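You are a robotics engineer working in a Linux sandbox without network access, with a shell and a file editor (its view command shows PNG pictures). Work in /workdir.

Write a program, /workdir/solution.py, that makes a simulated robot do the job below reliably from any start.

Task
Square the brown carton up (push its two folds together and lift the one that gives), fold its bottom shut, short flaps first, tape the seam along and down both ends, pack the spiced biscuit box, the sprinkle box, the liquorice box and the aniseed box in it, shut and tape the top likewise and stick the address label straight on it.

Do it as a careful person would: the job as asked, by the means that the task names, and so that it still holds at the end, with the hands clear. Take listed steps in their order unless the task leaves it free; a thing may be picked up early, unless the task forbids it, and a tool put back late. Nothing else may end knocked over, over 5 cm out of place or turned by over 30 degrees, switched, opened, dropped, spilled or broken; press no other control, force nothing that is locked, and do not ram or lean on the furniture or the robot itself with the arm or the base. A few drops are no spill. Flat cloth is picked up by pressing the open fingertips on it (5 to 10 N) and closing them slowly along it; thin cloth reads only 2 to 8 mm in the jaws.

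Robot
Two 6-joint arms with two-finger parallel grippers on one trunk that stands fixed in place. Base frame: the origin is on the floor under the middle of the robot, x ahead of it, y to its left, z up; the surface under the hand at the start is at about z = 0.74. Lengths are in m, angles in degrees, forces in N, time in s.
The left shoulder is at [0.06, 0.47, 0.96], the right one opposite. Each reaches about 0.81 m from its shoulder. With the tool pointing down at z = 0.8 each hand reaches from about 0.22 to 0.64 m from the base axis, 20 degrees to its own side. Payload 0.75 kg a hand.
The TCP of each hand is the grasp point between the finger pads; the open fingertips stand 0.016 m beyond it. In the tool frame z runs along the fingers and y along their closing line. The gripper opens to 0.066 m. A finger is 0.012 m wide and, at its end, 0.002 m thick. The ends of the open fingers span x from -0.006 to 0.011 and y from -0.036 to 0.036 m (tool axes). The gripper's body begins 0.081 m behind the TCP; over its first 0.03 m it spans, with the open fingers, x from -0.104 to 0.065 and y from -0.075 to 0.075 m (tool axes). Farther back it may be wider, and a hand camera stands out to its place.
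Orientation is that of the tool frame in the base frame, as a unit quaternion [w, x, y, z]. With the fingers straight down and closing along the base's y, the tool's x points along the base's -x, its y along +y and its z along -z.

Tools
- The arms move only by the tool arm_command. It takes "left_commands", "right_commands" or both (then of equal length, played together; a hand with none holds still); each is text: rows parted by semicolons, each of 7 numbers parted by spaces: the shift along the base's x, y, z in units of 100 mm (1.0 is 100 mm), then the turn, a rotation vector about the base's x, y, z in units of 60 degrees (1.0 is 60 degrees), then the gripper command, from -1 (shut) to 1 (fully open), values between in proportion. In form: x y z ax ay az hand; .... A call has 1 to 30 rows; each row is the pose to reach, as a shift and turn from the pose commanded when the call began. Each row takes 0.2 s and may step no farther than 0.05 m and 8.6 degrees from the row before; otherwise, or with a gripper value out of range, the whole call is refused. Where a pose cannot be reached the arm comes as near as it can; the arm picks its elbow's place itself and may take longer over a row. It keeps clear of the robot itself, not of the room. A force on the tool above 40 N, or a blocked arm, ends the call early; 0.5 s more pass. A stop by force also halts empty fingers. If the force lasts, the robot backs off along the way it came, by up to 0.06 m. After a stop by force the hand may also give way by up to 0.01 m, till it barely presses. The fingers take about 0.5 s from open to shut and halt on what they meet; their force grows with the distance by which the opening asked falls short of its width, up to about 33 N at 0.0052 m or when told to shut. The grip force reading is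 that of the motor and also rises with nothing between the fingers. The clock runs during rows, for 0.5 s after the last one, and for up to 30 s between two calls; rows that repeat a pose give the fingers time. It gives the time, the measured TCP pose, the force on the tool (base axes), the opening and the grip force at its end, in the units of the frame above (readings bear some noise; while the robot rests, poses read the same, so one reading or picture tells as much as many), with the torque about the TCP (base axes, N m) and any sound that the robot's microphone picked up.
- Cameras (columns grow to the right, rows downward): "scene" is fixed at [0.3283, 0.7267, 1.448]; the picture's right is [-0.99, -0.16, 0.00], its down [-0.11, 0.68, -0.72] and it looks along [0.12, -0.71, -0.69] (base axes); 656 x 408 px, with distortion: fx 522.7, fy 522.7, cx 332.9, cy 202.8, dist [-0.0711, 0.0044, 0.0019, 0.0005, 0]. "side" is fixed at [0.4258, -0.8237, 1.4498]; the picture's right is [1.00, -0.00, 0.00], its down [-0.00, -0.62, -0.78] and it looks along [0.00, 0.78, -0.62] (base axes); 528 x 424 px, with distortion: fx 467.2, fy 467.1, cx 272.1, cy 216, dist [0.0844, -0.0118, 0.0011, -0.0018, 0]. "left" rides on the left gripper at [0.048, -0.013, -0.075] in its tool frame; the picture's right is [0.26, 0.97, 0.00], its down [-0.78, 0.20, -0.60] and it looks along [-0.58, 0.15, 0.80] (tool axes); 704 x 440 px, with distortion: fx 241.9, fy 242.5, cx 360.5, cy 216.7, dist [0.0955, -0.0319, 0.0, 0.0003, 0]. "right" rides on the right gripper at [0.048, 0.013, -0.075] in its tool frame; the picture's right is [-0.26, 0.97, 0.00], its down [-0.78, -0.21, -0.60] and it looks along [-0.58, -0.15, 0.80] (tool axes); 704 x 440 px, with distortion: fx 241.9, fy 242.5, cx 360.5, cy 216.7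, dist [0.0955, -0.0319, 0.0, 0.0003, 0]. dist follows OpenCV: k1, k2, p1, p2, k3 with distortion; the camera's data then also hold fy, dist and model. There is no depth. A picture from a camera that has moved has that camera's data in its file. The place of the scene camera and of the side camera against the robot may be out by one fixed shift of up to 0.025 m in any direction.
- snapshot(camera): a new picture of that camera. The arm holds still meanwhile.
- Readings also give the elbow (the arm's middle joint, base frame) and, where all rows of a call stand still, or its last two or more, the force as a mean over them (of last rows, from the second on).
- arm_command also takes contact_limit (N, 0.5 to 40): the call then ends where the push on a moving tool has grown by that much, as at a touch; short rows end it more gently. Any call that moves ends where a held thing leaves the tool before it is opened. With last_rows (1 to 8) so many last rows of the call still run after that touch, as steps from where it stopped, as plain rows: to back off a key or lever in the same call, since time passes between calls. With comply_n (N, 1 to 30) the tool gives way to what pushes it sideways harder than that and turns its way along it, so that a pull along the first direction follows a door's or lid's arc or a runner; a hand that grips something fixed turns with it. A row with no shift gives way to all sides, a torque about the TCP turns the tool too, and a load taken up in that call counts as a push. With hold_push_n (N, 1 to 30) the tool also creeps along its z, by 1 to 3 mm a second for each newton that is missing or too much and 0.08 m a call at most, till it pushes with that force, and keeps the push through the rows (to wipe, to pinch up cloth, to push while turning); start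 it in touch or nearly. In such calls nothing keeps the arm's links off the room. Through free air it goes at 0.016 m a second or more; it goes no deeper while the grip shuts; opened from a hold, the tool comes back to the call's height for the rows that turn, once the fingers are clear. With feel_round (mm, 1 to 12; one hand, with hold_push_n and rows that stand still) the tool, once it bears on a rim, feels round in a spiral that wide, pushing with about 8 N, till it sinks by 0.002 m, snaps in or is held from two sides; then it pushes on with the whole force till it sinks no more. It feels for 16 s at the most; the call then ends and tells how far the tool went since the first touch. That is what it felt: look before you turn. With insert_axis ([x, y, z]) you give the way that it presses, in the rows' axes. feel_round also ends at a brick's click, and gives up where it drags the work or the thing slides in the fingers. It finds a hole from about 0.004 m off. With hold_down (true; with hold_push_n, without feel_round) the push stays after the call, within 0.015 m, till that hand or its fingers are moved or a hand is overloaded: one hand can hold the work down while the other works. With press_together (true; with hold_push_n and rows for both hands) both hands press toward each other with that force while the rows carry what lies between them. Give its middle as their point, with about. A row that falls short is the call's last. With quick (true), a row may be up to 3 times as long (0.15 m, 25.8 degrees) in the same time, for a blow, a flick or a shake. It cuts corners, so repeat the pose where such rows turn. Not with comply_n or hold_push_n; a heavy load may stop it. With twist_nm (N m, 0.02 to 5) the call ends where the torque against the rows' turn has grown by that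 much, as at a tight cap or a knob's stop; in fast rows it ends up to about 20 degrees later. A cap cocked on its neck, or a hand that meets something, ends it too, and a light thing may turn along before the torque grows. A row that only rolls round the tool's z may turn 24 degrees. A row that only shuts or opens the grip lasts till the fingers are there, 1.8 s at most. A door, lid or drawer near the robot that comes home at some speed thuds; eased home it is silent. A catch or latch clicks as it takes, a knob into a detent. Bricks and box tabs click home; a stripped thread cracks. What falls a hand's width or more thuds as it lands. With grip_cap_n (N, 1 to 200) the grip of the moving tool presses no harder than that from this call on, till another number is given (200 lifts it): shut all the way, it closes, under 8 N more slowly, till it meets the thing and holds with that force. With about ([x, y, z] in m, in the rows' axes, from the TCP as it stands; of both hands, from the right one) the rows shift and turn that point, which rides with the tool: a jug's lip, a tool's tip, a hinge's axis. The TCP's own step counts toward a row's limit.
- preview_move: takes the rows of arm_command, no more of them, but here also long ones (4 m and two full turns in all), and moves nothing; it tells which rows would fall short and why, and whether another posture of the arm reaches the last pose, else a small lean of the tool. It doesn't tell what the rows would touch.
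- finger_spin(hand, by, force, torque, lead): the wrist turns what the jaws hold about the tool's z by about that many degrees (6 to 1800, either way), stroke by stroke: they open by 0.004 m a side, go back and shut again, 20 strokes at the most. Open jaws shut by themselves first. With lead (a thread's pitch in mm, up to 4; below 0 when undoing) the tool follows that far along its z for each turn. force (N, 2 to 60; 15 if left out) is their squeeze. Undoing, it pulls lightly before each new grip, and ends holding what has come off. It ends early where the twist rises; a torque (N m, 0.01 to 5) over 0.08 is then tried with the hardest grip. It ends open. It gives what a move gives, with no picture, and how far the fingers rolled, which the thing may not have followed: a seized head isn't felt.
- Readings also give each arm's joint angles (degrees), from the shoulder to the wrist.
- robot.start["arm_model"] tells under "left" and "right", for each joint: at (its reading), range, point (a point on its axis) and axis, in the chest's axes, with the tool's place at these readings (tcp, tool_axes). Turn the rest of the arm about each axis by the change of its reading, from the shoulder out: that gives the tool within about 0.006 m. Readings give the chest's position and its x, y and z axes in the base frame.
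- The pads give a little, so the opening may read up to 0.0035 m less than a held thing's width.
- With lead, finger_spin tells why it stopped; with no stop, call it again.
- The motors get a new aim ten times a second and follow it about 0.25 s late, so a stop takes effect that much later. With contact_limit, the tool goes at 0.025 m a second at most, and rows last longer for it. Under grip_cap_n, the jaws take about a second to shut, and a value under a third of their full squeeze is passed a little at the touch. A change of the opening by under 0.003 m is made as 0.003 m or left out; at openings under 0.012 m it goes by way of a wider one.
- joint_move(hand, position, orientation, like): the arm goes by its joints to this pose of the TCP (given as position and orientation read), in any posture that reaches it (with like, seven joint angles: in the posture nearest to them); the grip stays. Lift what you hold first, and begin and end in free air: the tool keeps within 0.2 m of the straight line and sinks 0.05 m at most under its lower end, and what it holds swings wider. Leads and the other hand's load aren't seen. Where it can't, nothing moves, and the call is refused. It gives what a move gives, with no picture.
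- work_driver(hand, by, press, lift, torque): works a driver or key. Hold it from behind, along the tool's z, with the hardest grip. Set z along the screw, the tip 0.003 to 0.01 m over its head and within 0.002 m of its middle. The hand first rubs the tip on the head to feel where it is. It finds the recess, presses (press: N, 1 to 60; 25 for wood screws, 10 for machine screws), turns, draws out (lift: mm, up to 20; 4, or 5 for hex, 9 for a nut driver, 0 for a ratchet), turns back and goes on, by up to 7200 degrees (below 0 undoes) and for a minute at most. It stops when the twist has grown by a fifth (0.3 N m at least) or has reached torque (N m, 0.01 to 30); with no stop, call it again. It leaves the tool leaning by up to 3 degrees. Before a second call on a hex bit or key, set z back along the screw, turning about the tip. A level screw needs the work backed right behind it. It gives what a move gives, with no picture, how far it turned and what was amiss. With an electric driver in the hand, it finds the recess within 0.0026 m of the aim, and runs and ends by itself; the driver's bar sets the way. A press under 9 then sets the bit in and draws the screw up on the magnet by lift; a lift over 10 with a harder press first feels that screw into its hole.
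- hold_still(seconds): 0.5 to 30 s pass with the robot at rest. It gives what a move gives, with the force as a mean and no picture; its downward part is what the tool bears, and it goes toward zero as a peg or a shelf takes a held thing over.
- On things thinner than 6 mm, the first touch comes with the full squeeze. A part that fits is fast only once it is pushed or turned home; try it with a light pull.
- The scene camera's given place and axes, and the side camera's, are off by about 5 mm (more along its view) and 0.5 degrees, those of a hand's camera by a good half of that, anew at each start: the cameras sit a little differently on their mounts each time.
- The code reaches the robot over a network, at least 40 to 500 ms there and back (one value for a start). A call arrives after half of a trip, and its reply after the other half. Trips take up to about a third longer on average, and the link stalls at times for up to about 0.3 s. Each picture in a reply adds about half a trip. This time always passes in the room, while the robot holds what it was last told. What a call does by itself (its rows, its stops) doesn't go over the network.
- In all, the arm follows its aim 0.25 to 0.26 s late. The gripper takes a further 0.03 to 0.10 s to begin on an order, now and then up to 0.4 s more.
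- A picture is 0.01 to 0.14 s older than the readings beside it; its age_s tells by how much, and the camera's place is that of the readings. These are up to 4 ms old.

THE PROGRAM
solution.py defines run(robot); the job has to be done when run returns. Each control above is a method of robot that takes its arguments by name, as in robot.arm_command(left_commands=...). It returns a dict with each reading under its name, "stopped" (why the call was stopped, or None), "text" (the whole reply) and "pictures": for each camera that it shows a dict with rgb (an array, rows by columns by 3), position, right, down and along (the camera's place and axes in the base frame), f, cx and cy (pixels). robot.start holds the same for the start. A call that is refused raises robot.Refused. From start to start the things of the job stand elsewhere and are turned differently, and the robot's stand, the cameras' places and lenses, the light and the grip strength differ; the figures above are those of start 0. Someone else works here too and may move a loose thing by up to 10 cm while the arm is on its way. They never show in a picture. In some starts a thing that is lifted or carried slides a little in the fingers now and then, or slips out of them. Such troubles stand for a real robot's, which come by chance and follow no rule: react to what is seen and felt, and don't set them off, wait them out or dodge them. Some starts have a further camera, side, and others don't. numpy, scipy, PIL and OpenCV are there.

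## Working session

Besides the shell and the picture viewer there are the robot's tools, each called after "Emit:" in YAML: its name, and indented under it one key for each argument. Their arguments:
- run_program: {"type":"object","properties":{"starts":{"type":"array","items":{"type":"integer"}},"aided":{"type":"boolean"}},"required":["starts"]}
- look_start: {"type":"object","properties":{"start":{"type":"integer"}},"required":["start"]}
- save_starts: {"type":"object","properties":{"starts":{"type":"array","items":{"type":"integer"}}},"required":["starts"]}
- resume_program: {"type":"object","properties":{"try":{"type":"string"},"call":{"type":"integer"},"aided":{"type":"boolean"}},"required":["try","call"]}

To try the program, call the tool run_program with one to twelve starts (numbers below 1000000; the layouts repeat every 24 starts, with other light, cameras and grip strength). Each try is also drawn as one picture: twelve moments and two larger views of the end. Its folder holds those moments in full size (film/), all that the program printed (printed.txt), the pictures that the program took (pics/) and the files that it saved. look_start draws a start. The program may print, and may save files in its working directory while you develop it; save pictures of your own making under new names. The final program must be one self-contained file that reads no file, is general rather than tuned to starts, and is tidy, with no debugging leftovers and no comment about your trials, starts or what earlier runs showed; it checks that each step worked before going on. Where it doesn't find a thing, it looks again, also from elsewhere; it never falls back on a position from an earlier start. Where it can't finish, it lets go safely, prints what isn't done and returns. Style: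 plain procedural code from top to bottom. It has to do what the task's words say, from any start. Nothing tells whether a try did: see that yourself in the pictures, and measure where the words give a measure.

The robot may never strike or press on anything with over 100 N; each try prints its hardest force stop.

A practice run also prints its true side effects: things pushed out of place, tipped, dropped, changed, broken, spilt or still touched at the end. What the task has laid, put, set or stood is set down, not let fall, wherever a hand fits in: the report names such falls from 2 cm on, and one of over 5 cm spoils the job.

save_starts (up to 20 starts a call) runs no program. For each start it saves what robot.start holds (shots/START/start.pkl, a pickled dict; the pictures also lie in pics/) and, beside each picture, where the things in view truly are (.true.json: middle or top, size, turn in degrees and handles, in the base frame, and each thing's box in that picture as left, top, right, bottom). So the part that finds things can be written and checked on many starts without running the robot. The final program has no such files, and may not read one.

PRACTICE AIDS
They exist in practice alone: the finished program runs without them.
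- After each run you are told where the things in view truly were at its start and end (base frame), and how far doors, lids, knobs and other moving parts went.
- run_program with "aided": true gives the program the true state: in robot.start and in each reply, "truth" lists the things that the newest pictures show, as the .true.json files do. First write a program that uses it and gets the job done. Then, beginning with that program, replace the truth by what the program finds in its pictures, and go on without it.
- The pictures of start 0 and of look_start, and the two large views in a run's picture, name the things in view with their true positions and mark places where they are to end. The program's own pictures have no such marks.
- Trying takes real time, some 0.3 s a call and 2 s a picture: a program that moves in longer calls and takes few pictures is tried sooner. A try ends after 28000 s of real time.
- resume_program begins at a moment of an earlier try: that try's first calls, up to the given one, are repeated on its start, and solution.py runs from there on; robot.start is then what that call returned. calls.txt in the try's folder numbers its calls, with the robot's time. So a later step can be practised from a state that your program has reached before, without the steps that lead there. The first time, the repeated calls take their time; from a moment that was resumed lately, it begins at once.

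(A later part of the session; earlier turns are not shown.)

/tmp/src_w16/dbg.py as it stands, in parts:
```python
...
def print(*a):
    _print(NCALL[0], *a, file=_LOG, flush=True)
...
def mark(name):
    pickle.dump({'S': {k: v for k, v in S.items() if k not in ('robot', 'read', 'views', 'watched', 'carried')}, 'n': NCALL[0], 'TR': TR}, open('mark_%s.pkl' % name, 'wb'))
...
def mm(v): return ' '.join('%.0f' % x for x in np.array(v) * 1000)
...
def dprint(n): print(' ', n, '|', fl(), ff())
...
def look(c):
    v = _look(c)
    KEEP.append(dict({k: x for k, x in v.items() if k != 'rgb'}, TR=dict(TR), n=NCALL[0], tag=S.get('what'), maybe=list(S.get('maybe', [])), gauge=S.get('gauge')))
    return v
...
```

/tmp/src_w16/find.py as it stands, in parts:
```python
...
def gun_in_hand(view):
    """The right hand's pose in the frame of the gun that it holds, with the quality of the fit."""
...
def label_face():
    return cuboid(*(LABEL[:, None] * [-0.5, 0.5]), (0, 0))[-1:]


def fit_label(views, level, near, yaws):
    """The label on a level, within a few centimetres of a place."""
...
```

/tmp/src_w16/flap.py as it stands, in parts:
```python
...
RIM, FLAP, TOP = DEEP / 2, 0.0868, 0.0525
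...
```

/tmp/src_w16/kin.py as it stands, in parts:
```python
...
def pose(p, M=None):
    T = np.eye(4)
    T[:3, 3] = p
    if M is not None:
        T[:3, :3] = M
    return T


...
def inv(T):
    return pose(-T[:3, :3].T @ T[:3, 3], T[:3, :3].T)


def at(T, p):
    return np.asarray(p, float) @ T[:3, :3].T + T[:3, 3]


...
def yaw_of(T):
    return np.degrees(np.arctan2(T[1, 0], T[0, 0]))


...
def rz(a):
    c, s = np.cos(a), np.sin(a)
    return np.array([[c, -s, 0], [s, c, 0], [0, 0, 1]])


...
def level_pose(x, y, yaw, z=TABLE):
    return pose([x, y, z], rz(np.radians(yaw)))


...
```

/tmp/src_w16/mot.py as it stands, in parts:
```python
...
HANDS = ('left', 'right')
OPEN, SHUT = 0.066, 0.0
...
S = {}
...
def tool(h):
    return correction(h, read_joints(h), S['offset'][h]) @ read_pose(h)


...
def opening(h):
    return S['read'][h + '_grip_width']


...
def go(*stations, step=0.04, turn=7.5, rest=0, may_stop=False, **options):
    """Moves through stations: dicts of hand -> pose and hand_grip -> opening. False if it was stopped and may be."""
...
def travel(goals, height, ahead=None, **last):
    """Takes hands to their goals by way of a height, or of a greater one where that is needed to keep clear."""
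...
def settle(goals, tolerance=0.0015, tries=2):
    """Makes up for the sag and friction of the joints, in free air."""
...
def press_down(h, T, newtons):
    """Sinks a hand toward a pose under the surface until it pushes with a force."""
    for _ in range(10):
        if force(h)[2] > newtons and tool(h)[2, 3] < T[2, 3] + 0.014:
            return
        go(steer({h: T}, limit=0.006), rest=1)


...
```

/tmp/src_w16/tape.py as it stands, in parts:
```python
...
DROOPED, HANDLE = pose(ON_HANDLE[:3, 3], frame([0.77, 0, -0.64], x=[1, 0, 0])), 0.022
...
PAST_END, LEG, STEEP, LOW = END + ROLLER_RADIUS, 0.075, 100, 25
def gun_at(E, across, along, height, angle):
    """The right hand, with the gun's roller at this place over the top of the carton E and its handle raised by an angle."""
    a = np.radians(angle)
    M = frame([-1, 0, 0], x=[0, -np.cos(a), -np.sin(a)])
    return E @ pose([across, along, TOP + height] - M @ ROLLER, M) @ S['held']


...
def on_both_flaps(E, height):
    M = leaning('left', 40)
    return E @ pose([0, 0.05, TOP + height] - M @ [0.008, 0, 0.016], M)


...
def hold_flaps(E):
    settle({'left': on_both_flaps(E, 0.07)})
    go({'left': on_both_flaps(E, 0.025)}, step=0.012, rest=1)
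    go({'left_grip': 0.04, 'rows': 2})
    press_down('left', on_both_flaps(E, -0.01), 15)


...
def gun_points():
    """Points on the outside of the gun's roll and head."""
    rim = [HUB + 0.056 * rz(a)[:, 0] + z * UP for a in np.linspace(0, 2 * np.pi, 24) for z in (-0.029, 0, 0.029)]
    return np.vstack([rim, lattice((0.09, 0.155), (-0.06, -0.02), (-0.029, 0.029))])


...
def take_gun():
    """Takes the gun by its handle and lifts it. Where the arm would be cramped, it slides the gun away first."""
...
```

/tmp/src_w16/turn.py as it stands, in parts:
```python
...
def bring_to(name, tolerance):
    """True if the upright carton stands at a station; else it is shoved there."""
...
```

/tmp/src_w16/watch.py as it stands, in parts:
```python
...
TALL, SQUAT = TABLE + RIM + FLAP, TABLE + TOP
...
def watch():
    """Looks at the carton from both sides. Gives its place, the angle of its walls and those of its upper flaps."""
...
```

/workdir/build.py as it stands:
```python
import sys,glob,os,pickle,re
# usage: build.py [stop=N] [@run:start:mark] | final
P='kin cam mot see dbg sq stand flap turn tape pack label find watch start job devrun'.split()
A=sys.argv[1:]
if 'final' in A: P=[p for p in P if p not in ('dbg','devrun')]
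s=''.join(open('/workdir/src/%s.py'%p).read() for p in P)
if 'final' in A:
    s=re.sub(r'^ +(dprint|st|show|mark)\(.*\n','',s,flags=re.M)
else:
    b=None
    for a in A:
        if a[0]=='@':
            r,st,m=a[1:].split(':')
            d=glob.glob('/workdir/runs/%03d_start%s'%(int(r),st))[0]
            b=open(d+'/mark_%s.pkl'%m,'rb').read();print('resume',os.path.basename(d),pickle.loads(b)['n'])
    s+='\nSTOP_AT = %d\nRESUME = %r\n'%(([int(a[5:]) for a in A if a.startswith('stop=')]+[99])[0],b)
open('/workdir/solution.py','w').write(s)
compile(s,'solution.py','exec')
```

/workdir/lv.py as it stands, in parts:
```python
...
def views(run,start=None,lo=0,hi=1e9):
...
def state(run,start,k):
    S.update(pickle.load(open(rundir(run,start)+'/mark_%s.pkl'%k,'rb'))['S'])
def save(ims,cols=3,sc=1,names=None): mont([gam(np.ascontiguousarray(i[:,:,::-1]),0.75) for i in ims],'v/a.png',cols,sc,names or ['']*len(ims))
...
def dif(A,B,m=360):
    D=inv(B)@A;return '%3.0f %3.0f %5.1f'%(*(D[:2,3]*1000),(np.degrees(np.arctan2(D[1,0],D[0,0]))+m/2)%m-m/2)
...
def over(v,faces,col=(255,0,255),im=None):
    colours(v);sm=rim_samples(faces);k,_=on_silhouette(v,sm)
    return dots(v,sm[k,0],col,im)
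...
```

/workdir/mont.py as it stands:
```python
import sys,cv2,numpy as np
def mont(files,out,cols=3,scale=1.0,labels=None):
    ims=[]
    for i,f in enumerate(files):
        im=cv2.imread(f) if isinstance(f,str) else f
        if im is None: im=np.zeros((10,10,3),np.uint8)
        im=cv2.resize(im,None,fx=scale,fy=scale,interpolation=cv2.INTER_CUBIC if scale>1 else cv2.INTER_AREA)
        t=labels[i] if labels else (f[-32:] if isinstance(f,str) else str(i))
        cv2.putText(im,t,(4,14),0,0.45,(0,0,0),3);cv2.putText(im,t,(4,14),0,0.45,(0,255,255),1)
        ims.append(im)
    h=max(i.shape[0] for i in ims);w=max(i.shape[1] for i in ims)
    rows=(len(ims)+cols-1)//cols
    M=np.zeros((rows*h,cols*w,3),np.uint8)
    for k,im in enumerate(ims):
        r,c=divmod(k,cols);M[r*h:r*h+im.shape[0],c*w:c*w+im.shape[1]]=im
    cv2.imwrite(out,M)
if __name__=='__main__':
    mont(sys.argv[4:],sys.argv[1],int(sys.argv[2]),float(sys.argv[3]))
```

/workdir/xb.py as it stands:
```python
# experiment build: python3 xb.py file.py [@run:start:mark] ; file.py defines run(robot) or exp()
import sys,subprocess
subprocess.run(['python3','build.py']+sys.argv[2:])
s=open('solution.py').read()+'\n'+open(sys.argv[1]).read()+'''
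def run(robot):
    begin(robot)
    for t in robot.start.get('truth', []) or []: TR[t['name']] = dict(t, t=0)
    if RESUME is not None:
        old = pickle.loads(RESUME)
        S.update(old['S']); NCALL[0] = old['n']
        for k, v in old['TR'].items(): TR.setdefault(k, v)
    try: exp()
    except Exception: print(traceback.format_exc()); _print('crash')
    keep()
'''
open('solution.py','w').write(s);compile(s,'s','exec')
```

View /workdir/runs/134_start58/film.png

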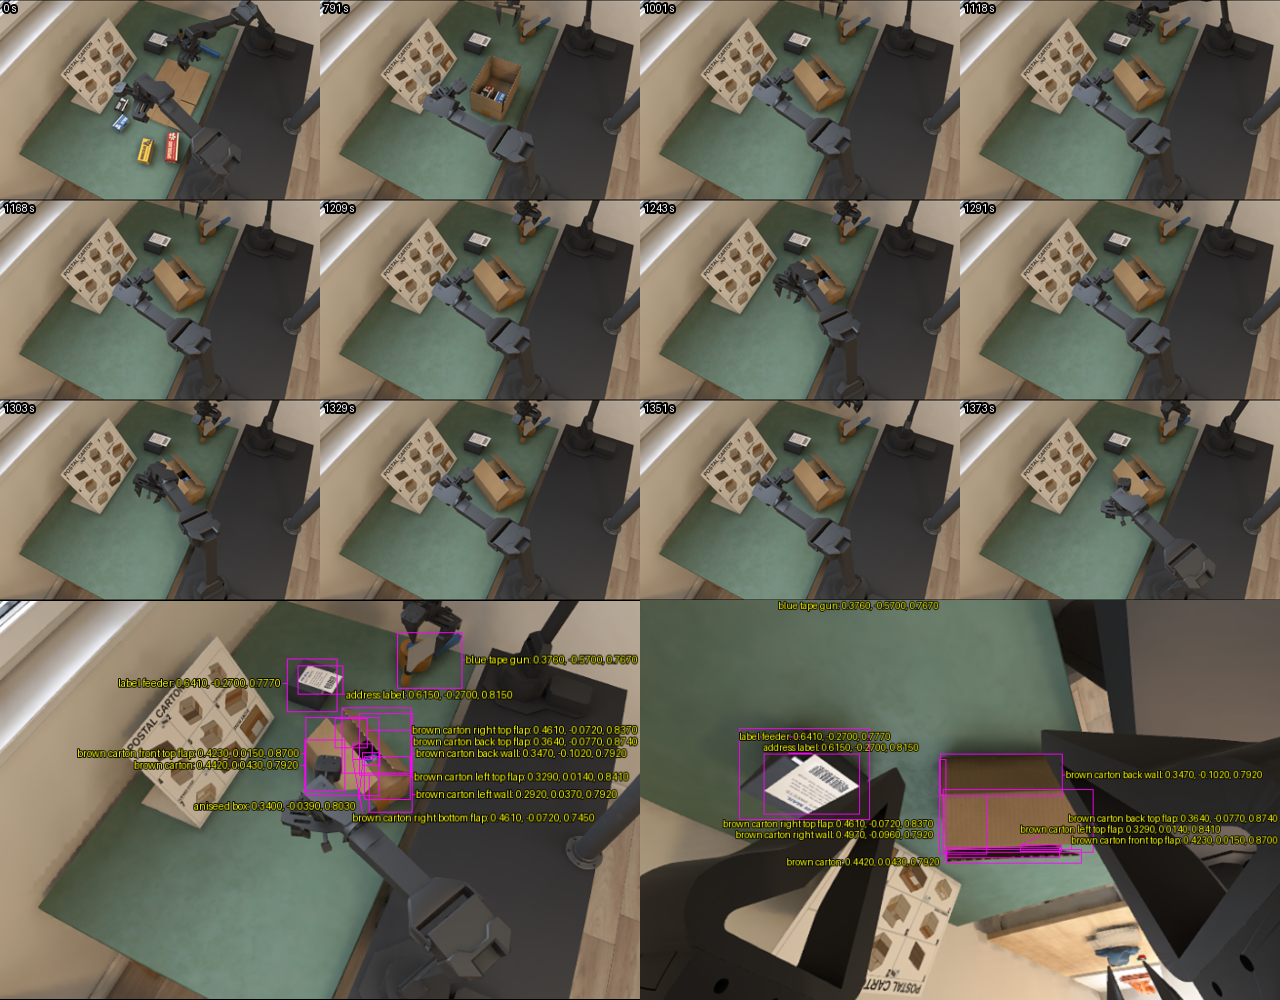

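```bash
cd /workdir && for r in 103_start18 118_start9 125_start40; do echo "-- $r"; grep -B4 -A6 "right hand): the held thing left" runs/$r/log.txt | sed -e 's/ | C\[.*//' | cut -c1-130 | grep -v STOP; done; echo; grep -c "the held thing left" runs/1[0-3]*/log.txt | grep -v ":0" | tr '\n' ' '
```

```text
-- 103_start18
314    . 6 116 -42 | -1 131 -56 | 3 137 -60 | 337 -164 F-5 M0.54 snap
315    . 6 116 -41 | -1 133 -55 | 0 138 -57 | 337 -164 F-4 M0.56 
316    . 6 156 -36 | 1 157 -42 | 5 162 -44 | 337 -164 F-6 M0.23 
322 Trouble: it found no way there; nothing moved
332   watch q0.94 tall [402 -98] y48 a-1 [90 87 88 87] ERR -2 -1 y-0.2
332 == 9 turn the carton over t=596
339   bare [0. 0. 0. 0.]
340   caged
341   shoved
347   watch q0.91 tall [399 -16] y1 a-2 [88 89 86 84] ERR -1 4 y-1.0
-- 118_start9
171   watch q0.80 tall [384 -101] y48 a-2 [43 49 74 86] ERR -3 -1 y-0.7
176   search tape gun 0.99
182   gun 0.96 2
185   grasp 21.9
187 Trouble: a move was cut short: stopped in row 5 (right hand): the held thing left the tool; the commanded pose is now the meas
192   TEXT right hand out of reach, approached as far as the arm can: row 18 (row 18: the arm can't take that pose from this postu
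192 Trouble: a move was cut short: out of reach
197   TEXT right hand out of reach, approached as far as the arm can: row 6 (row 6: the arm can't take that pose from this posture
197 Trouble: a move was cut short: out of reach
209   watch q0.81 tall [425 -113] y52 a-1 [45 48 83 85] ERR -5 -1 y-0.2
216   bare [0. 0. 0. 0.]
-- 125_start40
606   watch q0.85 squat [394 -9] y60 a1 [42 52 79 74] ERR -1 2 y-0.4
611   search tape gun 0.98
616   gun 0.98 4
620   grasp 21.8
622 Trouble: a move was cut short: stopped in row 4 (right hand): the held thing left the tool; the commanded pose is now the meas
633   watch q0.87 squat [394 -9] y60 a1 [43 52 81 77] ERR -1 2 y-0.3
638   search tape gun 0.98
643   gun 0.98 2
647   grasp 21.8
651   held 0.88
652   MOVED since 592 spiced biscuit [0.426, 0.139, 0.767] [0.384, 0.047, 0.767] 89.0 148.0

runs/103_start18/log.txt:1 runs/118_start0/log.txt:4 runs/118_start9/log.txt:2 runs/121_start0/log.txt:2 runs/124_start27/log.txt:2 runs/124_start29/log.txt:2 runs/125_start40/log.txt:2 runs/134_start48/log.txt:2 runs/134_start52/log.txt:2 runs/134_start56/log.txt:2 runs/134_start58/log.txt:2 
```

```bash
cd /workdir && cat src/find.py
```

```text
# Finding the things

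def blue_colour(view):
    red, yellow, _ = colours(view)
    return ramp(-red, 0.08, 0.2) * ramp(-yellow, 0.05, 0.18)


def red_colour(view):
    red, yellow, _ = colours(view)
    return ramp(red - yellow, 0.15, 0.35) * ramp(red, 0.1, 0.25)


def yellow_colour(view):
    red, yellow, _ = colours(view)
    return ramp(yellow - 1.6 * red, 0.2, 0.4) * ramp(red, -0.03, 0.03)


def orange_colour(view):
    red, yellow, _ = colours(view)
    return ramp(red, 0.15, 0.25) * ramp(yellow, 0.45, 0.65)


def grey_colour(view):
    red, yellow, _ = colours(view)
    return ramp(np.abs(red - 0.03), 0.17, 0.1) * ramp(np.abs(yellow - 0.03), 0.25, 0.17) * (1 - table_colour(view))


def whiteness(view):
    """How much whiter than the table each pixel is, as a logarithm."""
    least = np.log(cv2.GaussianBlur(view['rgb'].min(2).astype(np.float32), (0, 0), 0.7) + 4)
    return least - np.average(least, weights=table_colour(view) + 1e-3)


def seen_from_above(views, fields, levels):
    """The mean of the pictures' fields on some levels over the table."""
    total = sum(from_above(v, f, z) for v, f in zip(views, fields) for z in levels)
    count = sum(from_above(v, 1, z) for v in views for z in levels)
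    return total / (count + 0.1 * len(levels) * len(views))


def around(place, reach):
    return np.hypot(MAP_X - place[0], MAP_Y - place[1]) < reach


def disc(middle, radius):
    rim = np.array([rz(a)[:, 0] * radius * 1.007 + middle for a in np.radians(np.arange(0, 361, 15))])
    return np.array([[middle, *rim[k:k + 3]] for k in range(0, 24, 2)])


def rim_samples(faces):
    """Edge samples round each of some four-cornered faces."""
    along = (np.roll(faces, -1, 1) - faces)[:, :, None]
    P = faces[:, :, None] + along * np.linspace(0.08, 0.92, 10)[:, None]
    return np.stack([P, P + 0.02 * along, P + 0.02 * (faces.mean(1)[:, None, None] - P)], 3).reshape(-1, 3, 3)


def on_silhouette(view, samples):
    """Which edge samples bound the picture of the faces, with the pixels just inside and just outside them."""
    p, n = across_edges(view, samples)
    covered = np.zeros(view['clear'].shape, np.uint8)
    for face in p.reshape(-1, 40, 2):
        face = face[np.isfinite(face[:, 0])]
        if len(face) > 2:
            cv2.fillPoly(covered, [np.round(face).astype(np.int32)], 1)
    uv = p[:, None] + n[:, None] * np.array([3, -3, -6])[:, None]
    chosen = np.flatnonzero((sample(view['clear'], uv) > 0.99).all(1) & (sample(covered, uv)[:, 1:] == 0).all(1))
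    return chosen, uv[chosen, :2]


def agreement(views, fields, faces):
    """Counts the samples of the faces' silhouettes where the fields rise as they should, are low inside, and are high outside."""
    samples, counts = rim_samples(faces), np.zeros(3)
    for v, field in zip(views, fields):
        uv = on_silhouette(v, samples)[1]
        inside, outside = sample(field, uv).T if len(uv) else np.zeros((2, 1))
        counts += (inside - outside > 0.6).sum(), (inside < -0.5).sum(), (outside > 0.7).sum()
    return counts


def fit_shape(views, fields, shape, guess, doubt, reaches=(24, 14, 8, 4, 3)):
    """Fits a shape's numbers so that its silhouette lies where the fields rise. Gives them and a quality from 0 to 1."""
    n, x = len(guess), np.zeros(len(guess) + 2 * len(views))
    slack = np.array([[0.8 if v['camera'] in HANDS else 2.5] for v in views])

    def misses(x):
        P = rim_samples(shape(guess + x[:n] * doubt))[:, 0]
        return [edge_misses(v, P[k], f) + f[2] @ shift for v, (k, f), shift in zip(views, found, x[n:].reshape(-1, 2) * slack)]

    for reach in reaches:
        samples, found = rim_samples(shape(guess + x[:n] * doubt)), []
        for v, field in zip(views, fields):
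            k = np.append(on_silhouette(v, samples)[0], 0)
            found.append((k, find_edges(v, field, samples[k], reach)))
        x = descend(misses, x, max(reach / 5, 0.7))
    counts = agreement(views, fields, shape(guess + x[:n] * doubt))
    return guess + x[:n] * doubt, counts[0] / (counts.sum() + 10)


def find_box(views, name, last=None):
    """A box's pose and its size as it lies, on its back or on its side, with the quality of the fit. Its last pose narrows the search."""
    own = [BOX_COLOURS[name](v) for v in views]
    levels = TABLE + np.array([0.012, 0.028])
    score = seen_from_above(views, own, levels) - 0.4 * ramp(seen_from_above(views, map(table_colour, views), levels), 0, 0.35)
    places = [best_place(score, rectangle(*BOXES[name][:2], 0.016), 0.1, range(0, 180, 10),
                         (MAP_X > 0.22) & ((MAP_Y > -0.22) if last is None else around(last[:3, 3], 0.16)))[1:]]
    if last is not None:
        places.append((*last[:2, 3], yaw_of(last)))
    fields, fits = [0.4 * c - table_colour(v) for v, c in zip(views, own)], []
    for place, (size, favour) in itertools.product(places, ((BOXES[name], 0.0), (BOXES[name][[0, 2, 1]], -0.08))):
        faces = cuboid(*(size[:, None] * [[-0.5, 0.5], [-0.5, 0.5], [0, 1]]))
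        p, quality = fit_shape(views, fields, lambda p: at(level_pose(*p), faces), np.array(place), [0.015, 0.015, 12], (14, 8, 4, 3))
        fits.append((level_pose(*p), size, quality + favour))
    return max(fits, key=lambda fit: fit[2])


BOX_COLOURS = dict(zip(BOXES, (red_colour, yellow_colour, lambda view: grey_colour(view) - blue_colour(view), blue_colour)))
HUB, GUN_LEVEL = np.array([0.036, 0.01, 0.0]), 0.769


def gun_faces():
    """The blue parts of the tape gun: the hub's upper side and the handle."""
    handle = [cuboid(xs, (-0.027, -0.006), (-0.015, 0.015)) for xs in ((-0.152, -0.08), (-0.08, -0.024))]
    return np.vstack([disc(HUB + 0.0245 * UP, 0.0355), *handle])


def gun_in_hand(view):
    """The right hand's pose in the frame of the gun that it holds, with the quality of the fit."""
    def held(p):
        return ON_HANDLE @ inv(small_pose(p))

    view = dict(view, T=inv(view['tool']) @ view['read'] @ small_pose(S['mount']['right']))
    fits = [fit_shape([view], [2 * blue_colour(view) - 1], lambda p: at(inv(held(p)), gun_faces()),
                      np.array([0, 0, 0, 0, droop, 0.0]), [5, 1, 5, 0.5, 8, 0.5], (40, 24, 12, 6, 4)) for droop in (0, -12, -24)]
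    p, quality = max(fits, key=lambda fit: fit[1])
    return held(p), quality


def find_gun(views, last=None):
    """The lying gun's pose, with the quality of the fit. Its last pose narrows the search."""
    def seen(x, y):
        r, off = np.hypot(x - HUB[0], y - HUB[1]), np.maximum(np.abs(x + 0.089) - 0.064, np.abs(y + 0.016) - 0.012)
        return np.where((r < 0.037) | (off < 0), 1.0, -0.5 * ((r < 0.055) | (off < 0.015)))

    fields = [blue_colour(v) - table_colour(v) - orange_colour(v) * (v['camera'] == 'right') for v in views]
    score = seen_from_above(views, [blue_colour(v) for v in views], [GUN_LEVEL + 0.02])
    places = [best_place(score, seen, 0.18, range(-180, 180, 6), (MAP_Y < -0.1) if last is None else around(last[:3, 3], 0.16))[1:]]
    if last is not None:
        places.append((*last[:2, 3], yaw_of(last)))
    fits = [fit_shape(views, fields, lambda p: at(level_pose(*p, GUN_LEVEL), gun_faces()), np.array(place),
                      [0.015, 0.015, 8], (14, 8, 4, 3)) for place in places]
    p, quality = max(fits, key=lambda fit: fit[1])
    return level_pose(*p, GUN_LEVEL), quality


def label_face():
    return cuboid(*(LABEL[:, None] * [-0.5, 0.5]), (0, 0))[-1:]


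def fit_label(views, level, near, yaws):
    """The label on a level, within a few centimetres of a place."""
    score = seen_from_above(views, [np.clip(whiteness(v), -0.3, 1.2) for v in views], [level])
    _, *place = best_place(score + 0.3, rectangle(*LABEL, 0.019), 0.11, yaws, around(near, 0.06))
    paper = at(level_pose(*place, level), lattice((-0.04, 0.04), (-0.028, 0.028), (0, 0), 5))[None]
    fields = [np.clip(4 * (whiteness(v) - np.percentile(sample(whiteness(v), project(v, paper)), 75) + 0.25), -1, 1) for v in views]
    p, quality = fit_shape(views, fields, lambda p: at(level_pose(*p, level), label_face()), np.array(place), [0.012, 0.012, 8], (12, 6, 3))
    return level_pose(*p, level), quality


def find_label(views):
    """The label on its feeder, which is the one grey block on the right."""
    score = seen_from_above(views, [grey_colour(v) - table_colour(v) for v in views], [LABEL_LEVEL - 0.005])
    _, x, y, _ = best_place(score, rectangle(0.135, 0.118, 0.03), 0.14, range(-45, 45, 15), around([0.65, -0.36], 0.27))
    return fit_label(views, LABEL_LEVEL, (x - 0.015, y), range(-66, 67, 6))


def carton_faces(shear, upper, lower):
    """The walls and flaps of the upright carton; flaps are given by their angles: near, far, left, right."""
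    a = np.radians(shear)
    x, y = (SHORT / 2 + CARD * np.cos(a)) * rz(a)[:, 0], np.array([0, LONG / 2 + CARD * np.cos(a), 0])
    faces = []
    for k, (out, half) in enumerate(((-x, y), (x, y), (y, x), (-y, x))):
        inward = unit(np.cross(half, UP)) * -np.sign(np.cross(half, UP) @ out)
        faces.append([out + i * half + j * TOP * UP for i, j in ((-1, -1), (1, -1), (1, 1), (-1, 1))])
        for up, angle in ((UP, np.radians(upper[k])), (-UP, np.radians(lower[k]))):
            hinge, edge = out + up * (RIM + 0.002 * np.sin(angle)), half - unit(half) * 0.005
            free = (FLAP if k < 2 else FLAP - CARD) * (up * np.cos(angle) + inward * np.sin(angle))
            faces.append([hinge - edge, hinge + edge, hinge + edge + free, hinge - edge + free])
    return np.array(faces)


def lying_tube(x, y, yaw, angle):
    """The middle of the tube that lies on a long wall at x and y, with its short walls raised by an angle."""
    t = np.radians(angle)
    return level_pose(x, y, yaw) @ pose([0, -SHORT / 2 * np.cos(t), SIDE * np.sin(t) + CARD * np.cos(t) ** 2])


def lying_faces(p):
    return at(lying_tube(*p[:4]) @ pose([0, 0, 0], ry(-np.pi / 2)), carton_faces(p[3] - 90, p[4:8], p[8:12]))


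def standing_faces(p, level):
    return at(level_pose(*p[:3], level), carton_faces(p[3], p[4:8], p[8:12]))


def in_sight(view, P, faces):
    """Which points none of some rectangular faces hides from a camera."""
    eye = view['T'][:3, 3]
    A = np.stack(np.broadcast_arrays(faces[:, 1] - faces[:, 0], faces[:, 3] - faces[:, 0], eye - P[:, None]), -1)
    u, v, t = (np.linalg.pinv(A) @ (eye - faces[:, 0])[..., None])[..., 0].T
    return ~((np.abs(u - 0.5) < 0.5) & (np.abs(v - 0.5) < 0.5) & (t < 0.97)).any(0)


def flap_contrast(view, faces, k):
    """How well a picture shows the three free edges of a flap, whatever lies behind them."""
    if 'tones' not in view:
        view['tones'] = cv2.GaussianBlur(np.log(view['rgb'].astype(np.float32) + 10), (0, 0), 0.8)
    samples = rim_samples(faces[[k]])[10:]
    p, n = across_edges(view, samples)
    seen = in_sight(view, samples[:, 0], np.delete(faces, k, 0)) & (sample(view['clear'], p[None])[0] > 0.99)
    steps = lattice((-3, 3), (-3, 3), (0, 0), 7)[::7, :2]
    patch = sample(view['tones'], p[:, None] + steps @ np.stack([n, n[:, ::-1] * [1, -1]], 1)).reshape(-1, 7, 7, 3)
    across = np.linalg.norm((patch[:, 2:] - patch[:, :-2]).mean(2), axis=-1).max(1)
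    along = np.linalg.norm((patch[:, :, 4:] - patch[:, :, :3]).mean(2), axis=-1).mean(1)
    return (ramp(across - along, 0.1, 0.7) - 0.4) @ (seen * np.repeat([1, 0.5, 1], 10))


def fit_carton(views, shape, guess, doubt, all_round):
    """Fits a carton's shape from where it is expected, from where its footprint fits and, if asked, from all round."""
    fields = [np.maximum(card_colour(v) + orange_colour(v), 0.65 * glare(v)) - table_colour(v) for v in views]

    def score(p):
        return agreement(views, fields, shape(p)) @ [1, -1, -1]

    def flap_score(p, k):
        if k > 1:
            return score(p)
        return agreement(views, fields, shape(p)) @ [0.3, -1, 0] + sum(flap_contrast(v, shape(p), 1 + 3 * k) for v in views)

    corners = shape(guess).reshape(-1, 3)
    own = at(inv(level_pose(*guess[:3])), corners)
    levels = TABLE + own[:, 2].max() * np.array([0.2, 0.5, 0.8])
    _, *place = best_place(seen_from_above(views, fields, levels), rectangle(*np.ptp(own[:, :2], axis=0), 0.04), 0.3,
                           guess[2] + np.arange(-56, 57, 7), around(corners.mean(0), 0.2))
    guesses = [guess, np.array([*at(level_pose(*place), -(own.max(0) + own.min(0)) / 2)[:2], place[2], *guess[3:]])]
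    if all_round:
        steps = itertools.product(*[np.arange(-4, 5) * 0.025] * 2, (-15, 0, 15), (-20, 0, 20))
        guesses += sorted((guess + np.pad(step, (0, 8)) for step in steps), key=score)[-3:]
    p = max((fit_shape(views, fields, shape, g, doubt) for g in guesses), key=lambda fit: fit[1])[0]
    sheared = max((p + np.eye(12)[3] * change for change in range(-28, 29, 4)), key=score)
    if score(sheared) > score(p) + 8:
        p = fit_shape(views, fields, shape, sheared, doubt)[0]
    for k, margin in ((2, 8), (3, 8), (0, 4), (1, 4)):
        bent = max((np.where(np.arange(12) == 4 + k, angle, p) for angle in range(-27, 94, 3)), key=lambda p: flap_score(p, k))
        p = bent if flap_score(bent, k) > flap_score(p, k) + margin else p
    return fit_shape(views, fields, shape, p, np.multiply(doubt, np.repeat([1, 0.1, 1], [4, 2, 6])), (8, 4, 3))
```

```bash
cd /workdir && cat > x1.py <<'EOF'
def exp():
    S['what'] = 'tape the bottom'
    E = watch()[0]
    if not bring_to('tape bottom', 0.02):
        E = watch()[0]
    take_gun()
    travel({'left': on_both_flaps(E, 0.07), 'right': gun_at(E, 0, -PAST_END - 0.03, 0.02, 95)}, 1.04, left_grip=OPEN)
    mark('a')
    settle({'left': on_both_flaps(E, 0.07)})
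    dprint('start %s' % mm(at(inv(E), tool('left')[:3, 3])))
    look('left'); look('right')
    for z in (0.06, 0.05, 0.04, 0.025):
        go({'left': on_both_flaps(E, z)}, step=0.012, rest=1)
        dprint('z %s' % mm(at(inv(E), tool('left')[:3, 3])))
        look('left'); look('right')
    go({'left_grip': 0.04, 'rows': 2})
    dprint('narrow')
    press_down('left', on_both_flaps(E, -0.01), 15)
    dprint('down %s' % mm(at(inv(E), tool('left')[:3, 3])))
    look('left'); look('right')
EOF
python3 xb.py x1.py @134:36:8
```

```text
resume 134_start36 222
```

```bash
cd /workdir && sed -n '/== 17 /,$p' runs/134_start48/log.txt | sed -e 's/ | C\[.*//' | cut -c1-130 | head -60; echo; sed -n '/== 17 /,$p' runs/134_start56/log.txt | sed -e 's/ | C\[.*//' | cut -c1-230 | head -30; cat src/label.py
```

```text
837 == 17 stick the label on t=1516
842   watch q0.90 squat [384 -97] y46 a1 [86 85 88 85] ERR -0 2 y1.2
848   bare [0. 0. 0. 0.]
849   caged left
850   shoved
856   watch q0.89 squat [377 -61] y25 a2 [90 90 86 80] ERR -1 5 y0.6
858   label 0.73
870   paper 0.56
874   bare [0.    0.015 0.    0.   ]
897   watch q0.92 squat [377 -62] y25 a2 [87 86 86 79] ERR -1 5 y0.5
897   lies 0.39 -61 5 -1.1
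899   label 0.00
904   search label 0.08
909   search label 0.11
914   search label 0.10
919   search label 0.45
919 Trouble: the label is not to be seen
930   watch q0.91 squat [377 -62] y25 a3 [87 90 86 79] ERR -1 5 y0.5
930   lies 0.39 -61 5 -1.6
932   label 0.00
937   search label 0.12
942   search label 0.09
947   search label 0.12
952   search label 0.49
952 Trouble: the label is not to be seen
963   watch q0.91 squat [378 -62] y25 a3 [87 90 86 79] ERR -1 5 y0.4
963   lies 0.34 -59 6 -7.0
965   label 0.00
970   search label 0.10
975   search label 0.13
980   search label 0.13
985   search label 0.42
985 Trouble: the label is not to be seen
996   watch q0.92 squat [378 -62] y25 a2 [87 86 86 79] ERR -1 4 y0.5
996   lies 0.38 -61 5 -1.9
998   label 0.00
1003   search label 0.14
1008   search label 0.08
1013   search label 0.11
1018   search label 0.47
1018 Trouble: the label is not to be seen
1029   watch q0.91 squat [378 -62] y25 a3 [87 90 86 79] ERR -1 5 y0.5
1029   lies 0.88 -4 3 -1.0
1029 ALL DONE

737 == 17 stick the label on t=1398
742   watch q0.95 squat [391 -70] y51 a2 [85 86 86 85] ERR -1 3 y0.7
748   bare [0. 0. 0. 0.]
749   caged left
750   shoved
756   watch q0.96 squat [380 -63] y22 a3 [83 87 84 81] ERR 0 4 y0.4
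758   label 0.79
768   TEXT right hand out of reach, approached as far as the arm can: row 8 (row 8: the arm can't take that pose from this posture; short by 0.005 m and 2.0 degrees) (array([ 18.,  -4., 127.,  15.,  -1.,  62.]), array([ 31.,  20.,
768 Trouble: a move was cut short: out of reach
778   watch q0.95 squat [380 -62] y22 a3 [84 85 84 81] ERR -0 5 y0.4
780   paper 0.64
784   bare [0. 0. 0. 0.]
808   watch q0.94 squat [380 -63] y22 a3 [90 87 84 81] ERR -1 4 y0.4
808   lies 0.89 2 1 0.4
808 ALL DONE


# The label

LABEL, LABEL_LEVEL, NIP, SLANT = np.array([0.114, 0.076]), 0.815, 0.013, 35


def on_label(L, along, up):
    """The right hand pointing along the label L, its fingertips one over the other at a place from the label's free end."""
    M = ry(np.radians(SLANT)) @ frame([1, 0, 0], x=[0, 1, 0])
    return L @ pose([along - LABEL[0] / 2, 0, up] - M @ [0.0025, 0, 0.016], M)


def dabbing(h, L, along, across, up):
    """A hand's shut fingertips at a place on the label L."""
    M = rz(-np.pi / 2) @ leaning(h, 35 if h == 'left' else 10)
    return L @ pose([along, across, up] - M @ [0.008, 0, 0.016], M)


def take_label():
    """Looks at the label, nips its free end and draws it off the feeder."""
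    for _ in range(3):
        before = S['label']
        travel({'right': sighting('right', at(before, [-0.1, 0, 0.16]), before[:3, 3], 20)}, 0.92, right_grip=OPEN)
        L, quality = fit_label([look('right')], LABEL_LEVEL, before[:3, 3], yaw_of(before) + np.arange(-12, 13, 4))
        dprint('label %.2f' % quality)
        S['label'] = L if quality > 0.55 else search('label', find_label, before[:3, 3])[0]
        if apart(S['label'], before) < 0.025:
            break
    L = S['label']
    start, T = on_label(L, NIP - 0.035, 0.004), on_label(L, NIP, 0)
    travel({'right': shifted(start, 0.05 * UP)}, 0.87, {'right': [start, T]}, right_grip=0.026)
    for goal in (start, T):
        go({'right': goal}, step=0.01, rest=1)
        settle({'right': goal})
    go({'right': on_label(L, 0.0175, 0.0143), 'right_grip': SHUT, 'rows': 2}, rest=3)
    S['carried']['right'] = {'points': np.array([[0, 0, 0.1]])}
    go({'right': on_label(L, -0.0145, 0.075)}, step=0.015, rest=1)


def label_in_hand():
    """Whether the right hand's camera sees white paper before the shut fingertips."""
    view = look('right')
    view['T'] = inv(view['tool']) @ view['read'] @ small_pose(S['mount']['right'])
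    points = lattice((-0.02, 0.02), (-0.005, 0.005), (0.026, 0.036), 9).reshape(9, 81, 3)
    paper = sample(grey_colour(view) * (whiteness(view) > 0.4), project(view, points))
    dprint('paper %.2f' % paper.max(1).mean())
    return paper.max(1).mean() > 0.25


def label_lies_on(G):
    """Whether the last look at the carton showed the label, straight, near the place G."""
    views = [v for v in S['views'] if v['camera'] in HANDS]
    L, quality = fit_label(views, G[2, 3], G[:3, 3], yaw_of(G) + np.arange(-12, 13, 4))
    dprint('lies %.2f %s %.1f' % (quality, mm(at(inv(G), L[:3, 3])[:2]), yaw_of(inv(G) @ L)))
    return quality > 0.6 and abs(yaw_of(inv(G) @ L)) < 8


def stick_label():
    """Lays the label down, far end first, on the near half of the top and dabs it on all over."""
    G = watch()[0] @ pose([-0.042, 0, TOP], rz(np.pi / 2))
    if 'right' not in S['carried']:
        if S.get('labelled') and label_lies_on(G):
            return True
        if not bring_to('label', 0.03):
            return False
        take_label()
    travel({'right': on_label(G, 0.0405, 0.1)}, 0.94)
    if not label_in_hand():
        del S['carried']['right']
        raise RuntimeError('the label is not in the fingers')
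    check_carton()
    go({'right': on_label(G, 0.0405, 0.085)}, rest=1)
    settle({'right': on_label(G, 0.0405, 0.085)})
    travel({'left': dabbing('left', G, 0.14, 0, 0.04)}, 0.95, {'left': [dabbing('left', G, 0.03, 0, 0)]}, left_grip=SHUT)
    go({'right': on_label(G, 0.0405, 0.069)}, step=0.005, rest=1)
    S['labelled'] = True
    del S['carried']['right']
    arc = [(np.interp(a, [8.5, 43], [0.0975, 0.1005]), np.radians(a)) for a in (38, 32, 26, 20, 14, 8.5)]
    go(*[{'right': on_label(G, LABEL[0] - r * np.cos(a), r * np.sin(a))} for r, a in arc], step=0.005, rest=1)
    go({'left': dabbing('left', G, 0.03, 0, 0.03), 'step': 0.03}, {'left': dabbing('left', G, 0.03, 0, 0.004)}, step=0.008, rest=1)
    press_down('left', dabbing('left', G, 0.03, 0, -0.01), 8)
    go({'right_grip': 0.012, 'rows': 3}, {'right': on_label(G, -0.0185, 0.0203)}, step=0.006, rest=1)
    go({'right': on_label(G, -0.025, 0.06), 'left': dabbing('left', G, 0.03, 0, 0.03)}, step=0.02)
    travel({'left': REST['left'], 'right': dabbing('right', G, 0.042, 0.02, 0.03)}, 0.92, right_grip=SHUT)
    for along, across in itertools.product((0.042, 0, -0.042), (0.02, -0.02)):
        go(*[{'right': dabbing('right', G, along, across, up), 'rows': 2} for up in (0.015, -0.012, -0.012, 0.015)], step=0.014)
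    return False
```

Emit:
resume_program:
  try: "134_start36"
  call: 222
  aided: true

```text
start 36: the program ran to its end; ended at 428 s after 73 calls; force stops 1, the hardest at 46 N; side effects: parcel back bottom is still touched; parcel front bottom is still touched; parcel gun is still touched; picture: runs/135_start36/film.png
truly, at the start (base frame, m): brown carton middle [0.286, -0.036, 0.742], turned -90.0 degrees; spiced biscuit box middle [0.284, 0.355, 0.76], turned -101.0 degrees; brown carton inside top [0.241, -0.036, 0.828], turned -90.0 degrees; sprinkle box middle [0.309, 0.18, 0.76], turned 111.0 degrees; liquorice box middle [0.524, 0.142, 0.755], turned -66.0 degrees; aniseed box middle [0.502, 0.004, 0.756], turned -58.0 degrees; address label middle [0.641, -0.363, 0.815], turned -111.0 degrees; brown carton back top flap middle [0.379, -0.206, 0.752], turned to 0.0 degrees (shut 90.0, open 0.0); brown carton back wall middle [0.285, -0.206, 0.752], turned to 178.0 degrees (shut 90.0, open 0.0); brown carton front top flap middle [0.38, -0.037, 0.742], turned to 0.0 degrees (shut 90.0, open 0.0); brown carton back bottom flap middle [0.192, -0.206, 0.752], turned to 0.0 degrees (shut 90.0, open 0.0); brown carton left top flap middle [0.376, -0.001, 0.749], turned to 0.0 degrees (shut 90.0, open 0.0); blue tape gun middle [0.35, -0.4, 0.769], turned -14.0 degrees; brown carton left wall middle [0.286, -0.001, 0.749], turned to 2.0 degrees (shut 90.0, open 0.0); brown carton front bottom flap middle [0.192, -0.036, 0.742], turned to 0.0 degrees (shut 90.0, open 0.0); brown carton left bottom flap middle [0.196, -0.001, 0.749], turned to 0.0 degrees (shut 90.0, open 0.0)
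truly, at the end (base frame, m): brown carton middle [0.329, -0.165, 0.876], turned -41.0 degrees; spiced biscuit box middle [0.284, 0.355, 0.76], turned -101.0 degrees; brown carton inside top [0.387, -0.1, 0.921], turned -41.0 degrees; sprinkle box middle [0.428, 0.324, 0.76], turned 158.0 degrees; liquorice box middle [0.469, 0.425, 0.755], turned -6.0 degrees; aniseed box middle [0.546, 0.283, 0.756], turned 68.0 degrees; address label middle [0.641, -0.363, 0.815], turned -111.0 degrees; brown carton left bottom flap middle [0.328, -0.049, 0.923], turned to 90.0 degrees (shut 90.0, open 0.0); blue tape gun middle [0.552, -0.258, 1.086], turned -151.0 degrees; brown carton front bottom flap middle [0.358, -0.132, 0.927], turned to 90.3 degrees (shut 90.0, open 0.0); brown carton back bottom flap middle [0.418, -0.069, 0.927], turned to 90.3 degrees (shut 90.0, open 0.0); brown carton left wall middle [0.297, -0.02, 0.876], turned to 88.8 degrees (shut 90.0, open 0.0); brown carton back wall middle [0.447, -0.037, 0.876], turned to 91.2 degrees (shut 90.0, open 0.0); brown carton right bottom flap middle [0.447, -0.152, 0.923], turned to 90.0 degrees (shut 90.0, open 0.0); brown carton left top flap middle [0.297, -0.02, 0.787], turned to -0.0 degrees (shut 90.0, open 0.0); brown carton right wall middle [0.479, -0.181, 0.876], turned to 88.8 degrees (shut 90.0, open 0.0)
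truly, parts that move: brown carton back top flap turns from 90 (shut) to 0 (open) degrees: 0 at the start, -0.8 to 2.7 on the way, 0.6 at the end; brown carton back wall turns from 90 (shut) to 0 (open) degrees: 178 at the start, 45 to 178 on the way, 91.2 at the end; brown carton front top flap turns from 90 (shut) to 0 (open) degrees: 0 at the start, -0.1 to 4.1 on the way, 0.9 at the end; brown carton back bottom flap turns from 90 (shut) to 0 (open) degrees: 0 at the start, -13.2 to 90.3 on the way, 90.3 at the end; brown carton left top flap turns from 90 (shut) to 0 (open) degrees: 0 at the start, 0 to 0 on the way, -0 at the end; brown carton left wall turns from 90 (shut) to 0 (open) degrees: 2 at the start, 2 to 135 on the way, 88.8 at the end; brown carton front bottom flap turns from 90 (shut) to 0 (open) degrees: 0 at the start, -3.5 to 90.3 on the way, 90.3 at the end; brown carton left bottom flap turns from 90 (shut) to 0 (open) degrees: 0 at the start, 0 to 96.5 on the way, 90 at the end
```

```bash
cd /workdir && cat > t1.py <<'EOF'
from lv import *
state(134,48,17)
V=[v for v in views(134,48,894,897) if v['camera'] in HANDS]
G=level_pose(0.377,-0.062,25,SQUAT)@pose([-0.042,0,TOP],rz(np.pi/2))
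L,q=fit_label(V,G[2,3],G[:3,3],yaw_of(G)+np.arange(-12,13,4));print(q,dif(L,G))
save([over(v,at(L,label_face()),(255,0,0),over(v,at(G,label_face()))) for v in V],2,0.9)
EOF
python3 t1.py
```

```text
0.3888888888888889 -61   5  -1.2
```

```bash
cd /workdir && cut -c1-150 runs/135_start36/log.txt | tail -22
```

```text
227   watch q0.92 tall [314 -96] y33 a-1 [47 47 82 82] ERR -2 -1 y0.2 | C[247 -140 876] y-57 t90 w89 L88 R88 F45 B46 F[ 4 -2  2][5 0 2]
232   bare [0. 0. 0. 0.] | C[247 -140 876] y-57 t90 w89 L88 R88 F45 B46 F[1 0 2][0 0 2]
233   caged left | C[247 -141 876] y-57 t90 w89 L88 R88 F45 B46 F[-5  5  0][-2 -2  0]
234   shoved | C[330 -163 876] y-41 t90 w89 L88 R88 F44 B46 F[-5  6  1][-6 -2  0]
240   watch q0.93 tall [382 -101] y48 a-1 [46 46 83 78] ERR -3 -1 y-0.1 | C[330 -163 876] y-41 t90 w89 L88 R88 F44 B46 F[-6  2 -2][-6  0 -2]
245   search tape gun 0.99 | C[330 -163 876] y-41 t90 w89 L88 R88 F44 B46 F[-5  2 -2][4 1 0]
250   gun 0.99 1 | C[330 -163 876] y-41 t90 w89 L88 R88 F44 B46 F[-1  2  0][0 0 2]
253   grasp 21.8 | C[330 -163 876] y-41 t90 w89 L88 R88 F44 B46 F[-1  0  0][-4 -1  3]
260   gun 0.99 5 | C[330 -163 876] y-41 t90 w89~ L88 R88 F44 B46 F[-1  1  1][1 0 1]
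264   grasp 21.8 | C[330 -163 876] y-41 t90 w89 L88 R88 F44~ B46 F[0 0 1][-1  1  0]
268   start -0 54 140 | C[330 -163 876] y-41 t90 w89 L88 R88 F44 B46 F[-3  7 -1][-7 -2 -8]
271   z -1 54 132 | C[330 -163 876] y-41 t90 w89 L88 R88 F44 B46 F[ 4 -7  1][-7 -2 -8]
274   z -2 54 124 | C[330 -163 876] y-41 t90 w89 L88 R88 F44 B46 F[ 1 -3  3][-7 -2 -7]
277   z -2 54 115 | C[330 -163 876] y-41 t90 w89 L88 R88 F49 B49 F[ 1 -2  5][-7 -2 -7]
280   z -2 53 104 | C[330 -163 876] y-41 t90 w89 L88 R88 F56 B56 F[1 0 5][-5 -2 -7]
283   narrow | C[330 -163 876] y-41 t90 w89 L89 R89 F62 B62 F[1 0 5][-5 -2 -6]
293   down -2 53 67 | C[329 -165 876] y-41 t90 w89 L90 R90 F90 B90 F[-2  2 19][-4 -1 -6]
```

View /workdir/v/a.png

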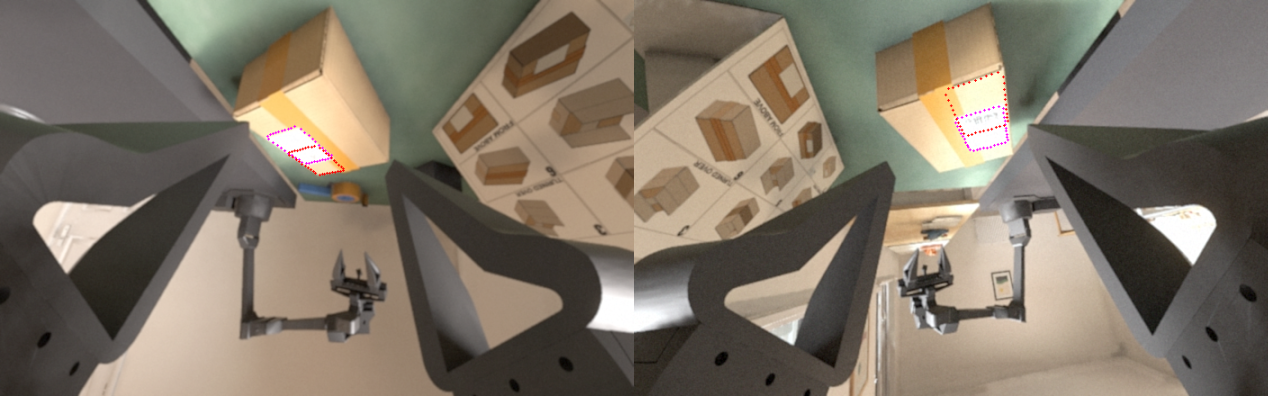

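```bash
cd /workdir && cat > x1.py <<'EOF'
_c2 = call
def call(name, **a):
    r = _c2(name, **a)
    if name == 'arm_command': dprint('> %s / %s' % (mm(at(inv(S['E']), tool('left')[:3, 3])), '%.0f' % (1000 * opening('left'))))
    return r
def exp():
    S['what'] = 'tape the bottom'
    S['carried']['right'] = {'width': HANDLE, 'points': at(inv(DROOPED), gun_points()), 'put back': return_gun}
    E = S['E']
    held, quality = gun_in_hand(look('right'))
    S['held'] = held
    for k in range(3):
        hold_flaps(E)
        dprint('held down')
        start = np.array([-PAST_END - 0.012, -LEG - 0.004])
        go({'right': gun_at(E, 0, *start, STEEP)}, step=0.012, rest=1)
        go({'right': gun_at(E, 0, -PAST_END - 0.03, 0.02, 95)}, step=0.012, rest=1)
        go({'left': tool('left')}, {'left': on_both_flaps(E, 0.07), 'left_grip': OPEN}, step=0.015)
EOF
python3 xb.py x1.py @135:36:a
```

```text
resume 135_start36 267
```

Emit:
resume_program:
  try: "135_start36"
  call: 267
  aided: true

```text
start 36: the program ran to its end; ended at 474 s after 49 calls; force stops 0; side effects: parcel gun is still touched; picture: runs/136_start36/film.png
truly, at the start (base frame, m): brown carton middle [0.286, -0.036, 0.742], turned -90.0 degrees; spiced biscuit box middle [0.284, 0.355, 0.76], turned -101.0 degrees; brown carton inside top [0.241, -0.036, 0.828], turned -90.0 degrees; sprinkle box middle [0.309, 0.18, 0.76], turned 111.0 degrees; liquorice box middle [0.524, 0.142, 0.755], turned -66.0 degrees; aniseed box middle [0.502, 0.004, 0.756], turned -58.0 degrees; address label middle [0.641, -0.363, 0.815], turned -111.0 degrees; brown carton back top flap middle [0.379, -0.206, 0.752], turned to 0.0 degrees (shut 90.0, open 0.0); brown carton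 back wall middle [0.285, -0.206, 0.752], turned to 178.0 degrees (shut 90.0, open 0.0); brown carton front top flap middle [0.38, -0.037, 0.742], turned to 0.0 degrees (shut 90.0, open 0.0); brown carton back bottom flap middle [0.192, -0.206, 0.752], turned to 0.0 degrees (shut 90.0, open 0.0); brown carton left top flap middle [0.376, -0.001, 0.749], turned to 0.0 degrees (shut 90.0, open 0.0); blue tape gun middle [0.35, -0.4, 0.769], turned -14.0 degrees; brown carton left wall middle [0.286, -0.001, 0.749], turned to 2.0 degrees (shut 90.0, open 0.0); brown carton front bottom flap middle [0.192, -0.036, 0.742], turned to 0.0 degrees (shut 90.0, open 0.0); brown carton left bottom flap middle [0.196, -0.001, 0.749], turned to 0.0 degrees (shut 90.0, open 0.0)
truly, at the end (base frame, m): brown carton middle [0.33, -0.164, 0.876], turned -42.0 degrees; spiced biscuit box middle [0.284, 0.355, 0.76], turned -101.0 degrees; brown carton inside top [0.388, -0.1, 0.921], turned -42.0 degrees; sprinkle box middle [0.428, 0.324, 0.76], turned 158.0 degrees; liquorice box middle [0.469, 0.425, 0.755], turned -6.0 degrees; aniseed box middle [0.546, 0.283, 0.756], turned 68.0 degrees; address label middle [0.641, -0.363, 0.815], turned -111.0 degrees; blue tape gun middle [0.556, -0.252, 1.075], turned 121.0 degrees; brown carton left bottom flap middle [0.33, -0.049, 0.924], turned to 88.5 degrees (shut 90.0, open 0.0); brown carton front bottom flap middle [0.353, -0.139, 0.953], turned to 52.6 degrees (shut 90.0, open 0.0); brown carton back bottom flap middle [0.426, -0.063, 0.953], turned to 53.3 degrees (shut 90.0, open 0.0); brown carton left wall middle [0.299, -0.019, 0.876], turned to 88.5 degrees (shut 90.0, open 0.0); brown carton right bottom flap middle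 [0.449, -0.153, 0.924], turned to 88.6 degrees (shut 90.0, open 0.0); brown carton back wall middle [0.449, -0.038, 0.876], turned to 91.5 degrees (shut 90.0, open 0.0); brown carton right wall middle [0.48, -0.182, 0.876], turned to 88.5 degrees (shut 90.0, open 0.0); brown carton left top flap middle [0.299, -0.019, 0.787], turned to -0.0 degrees (shut 90.0, open 0.0)
truly, parts that move: brown carton back top flap turns from 90 (shut) to 0 (open) degrees: 0 at the start, 0 to 0.6 on the way, 0.6 at the end; brown carton back wall turns from 90 (shut) to 0 (open) degrees: 178 at the start, 91 to 178 on the way, 91.5 at the end; brown carton front top flap turns from 90 (shut) to 0 (open) degrees: 0 at the start, 0 to 0.9 on the way, 0.9 at the end; brown carton back bottom flap turns from 90 (shut) to 0 (open) degrees: 0 at the start, 0 to 90.3 on the way, 53.3 at the end; brown carton left top flap turns from 90 (shut) to 0 (open) degrees: 0 at the start, 0 to 0 on the way, -0 at the end; brown carton left wall turns from 90 (shut) to 0 (open) degrees: 2 at the start, 2 to 89 on the way, 88.5 at the end; brown carton front bottom flap turns from 90 (shut) to 0 (open) degrees: 0 at the start, 0 to 90.2 on the way, 52.6 at the end; brown carton left bottom flap turns from 90 (shut) to 0 (open) degrees: 0 at the start, 0 to 90 on the way, 88.5 at the end
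```

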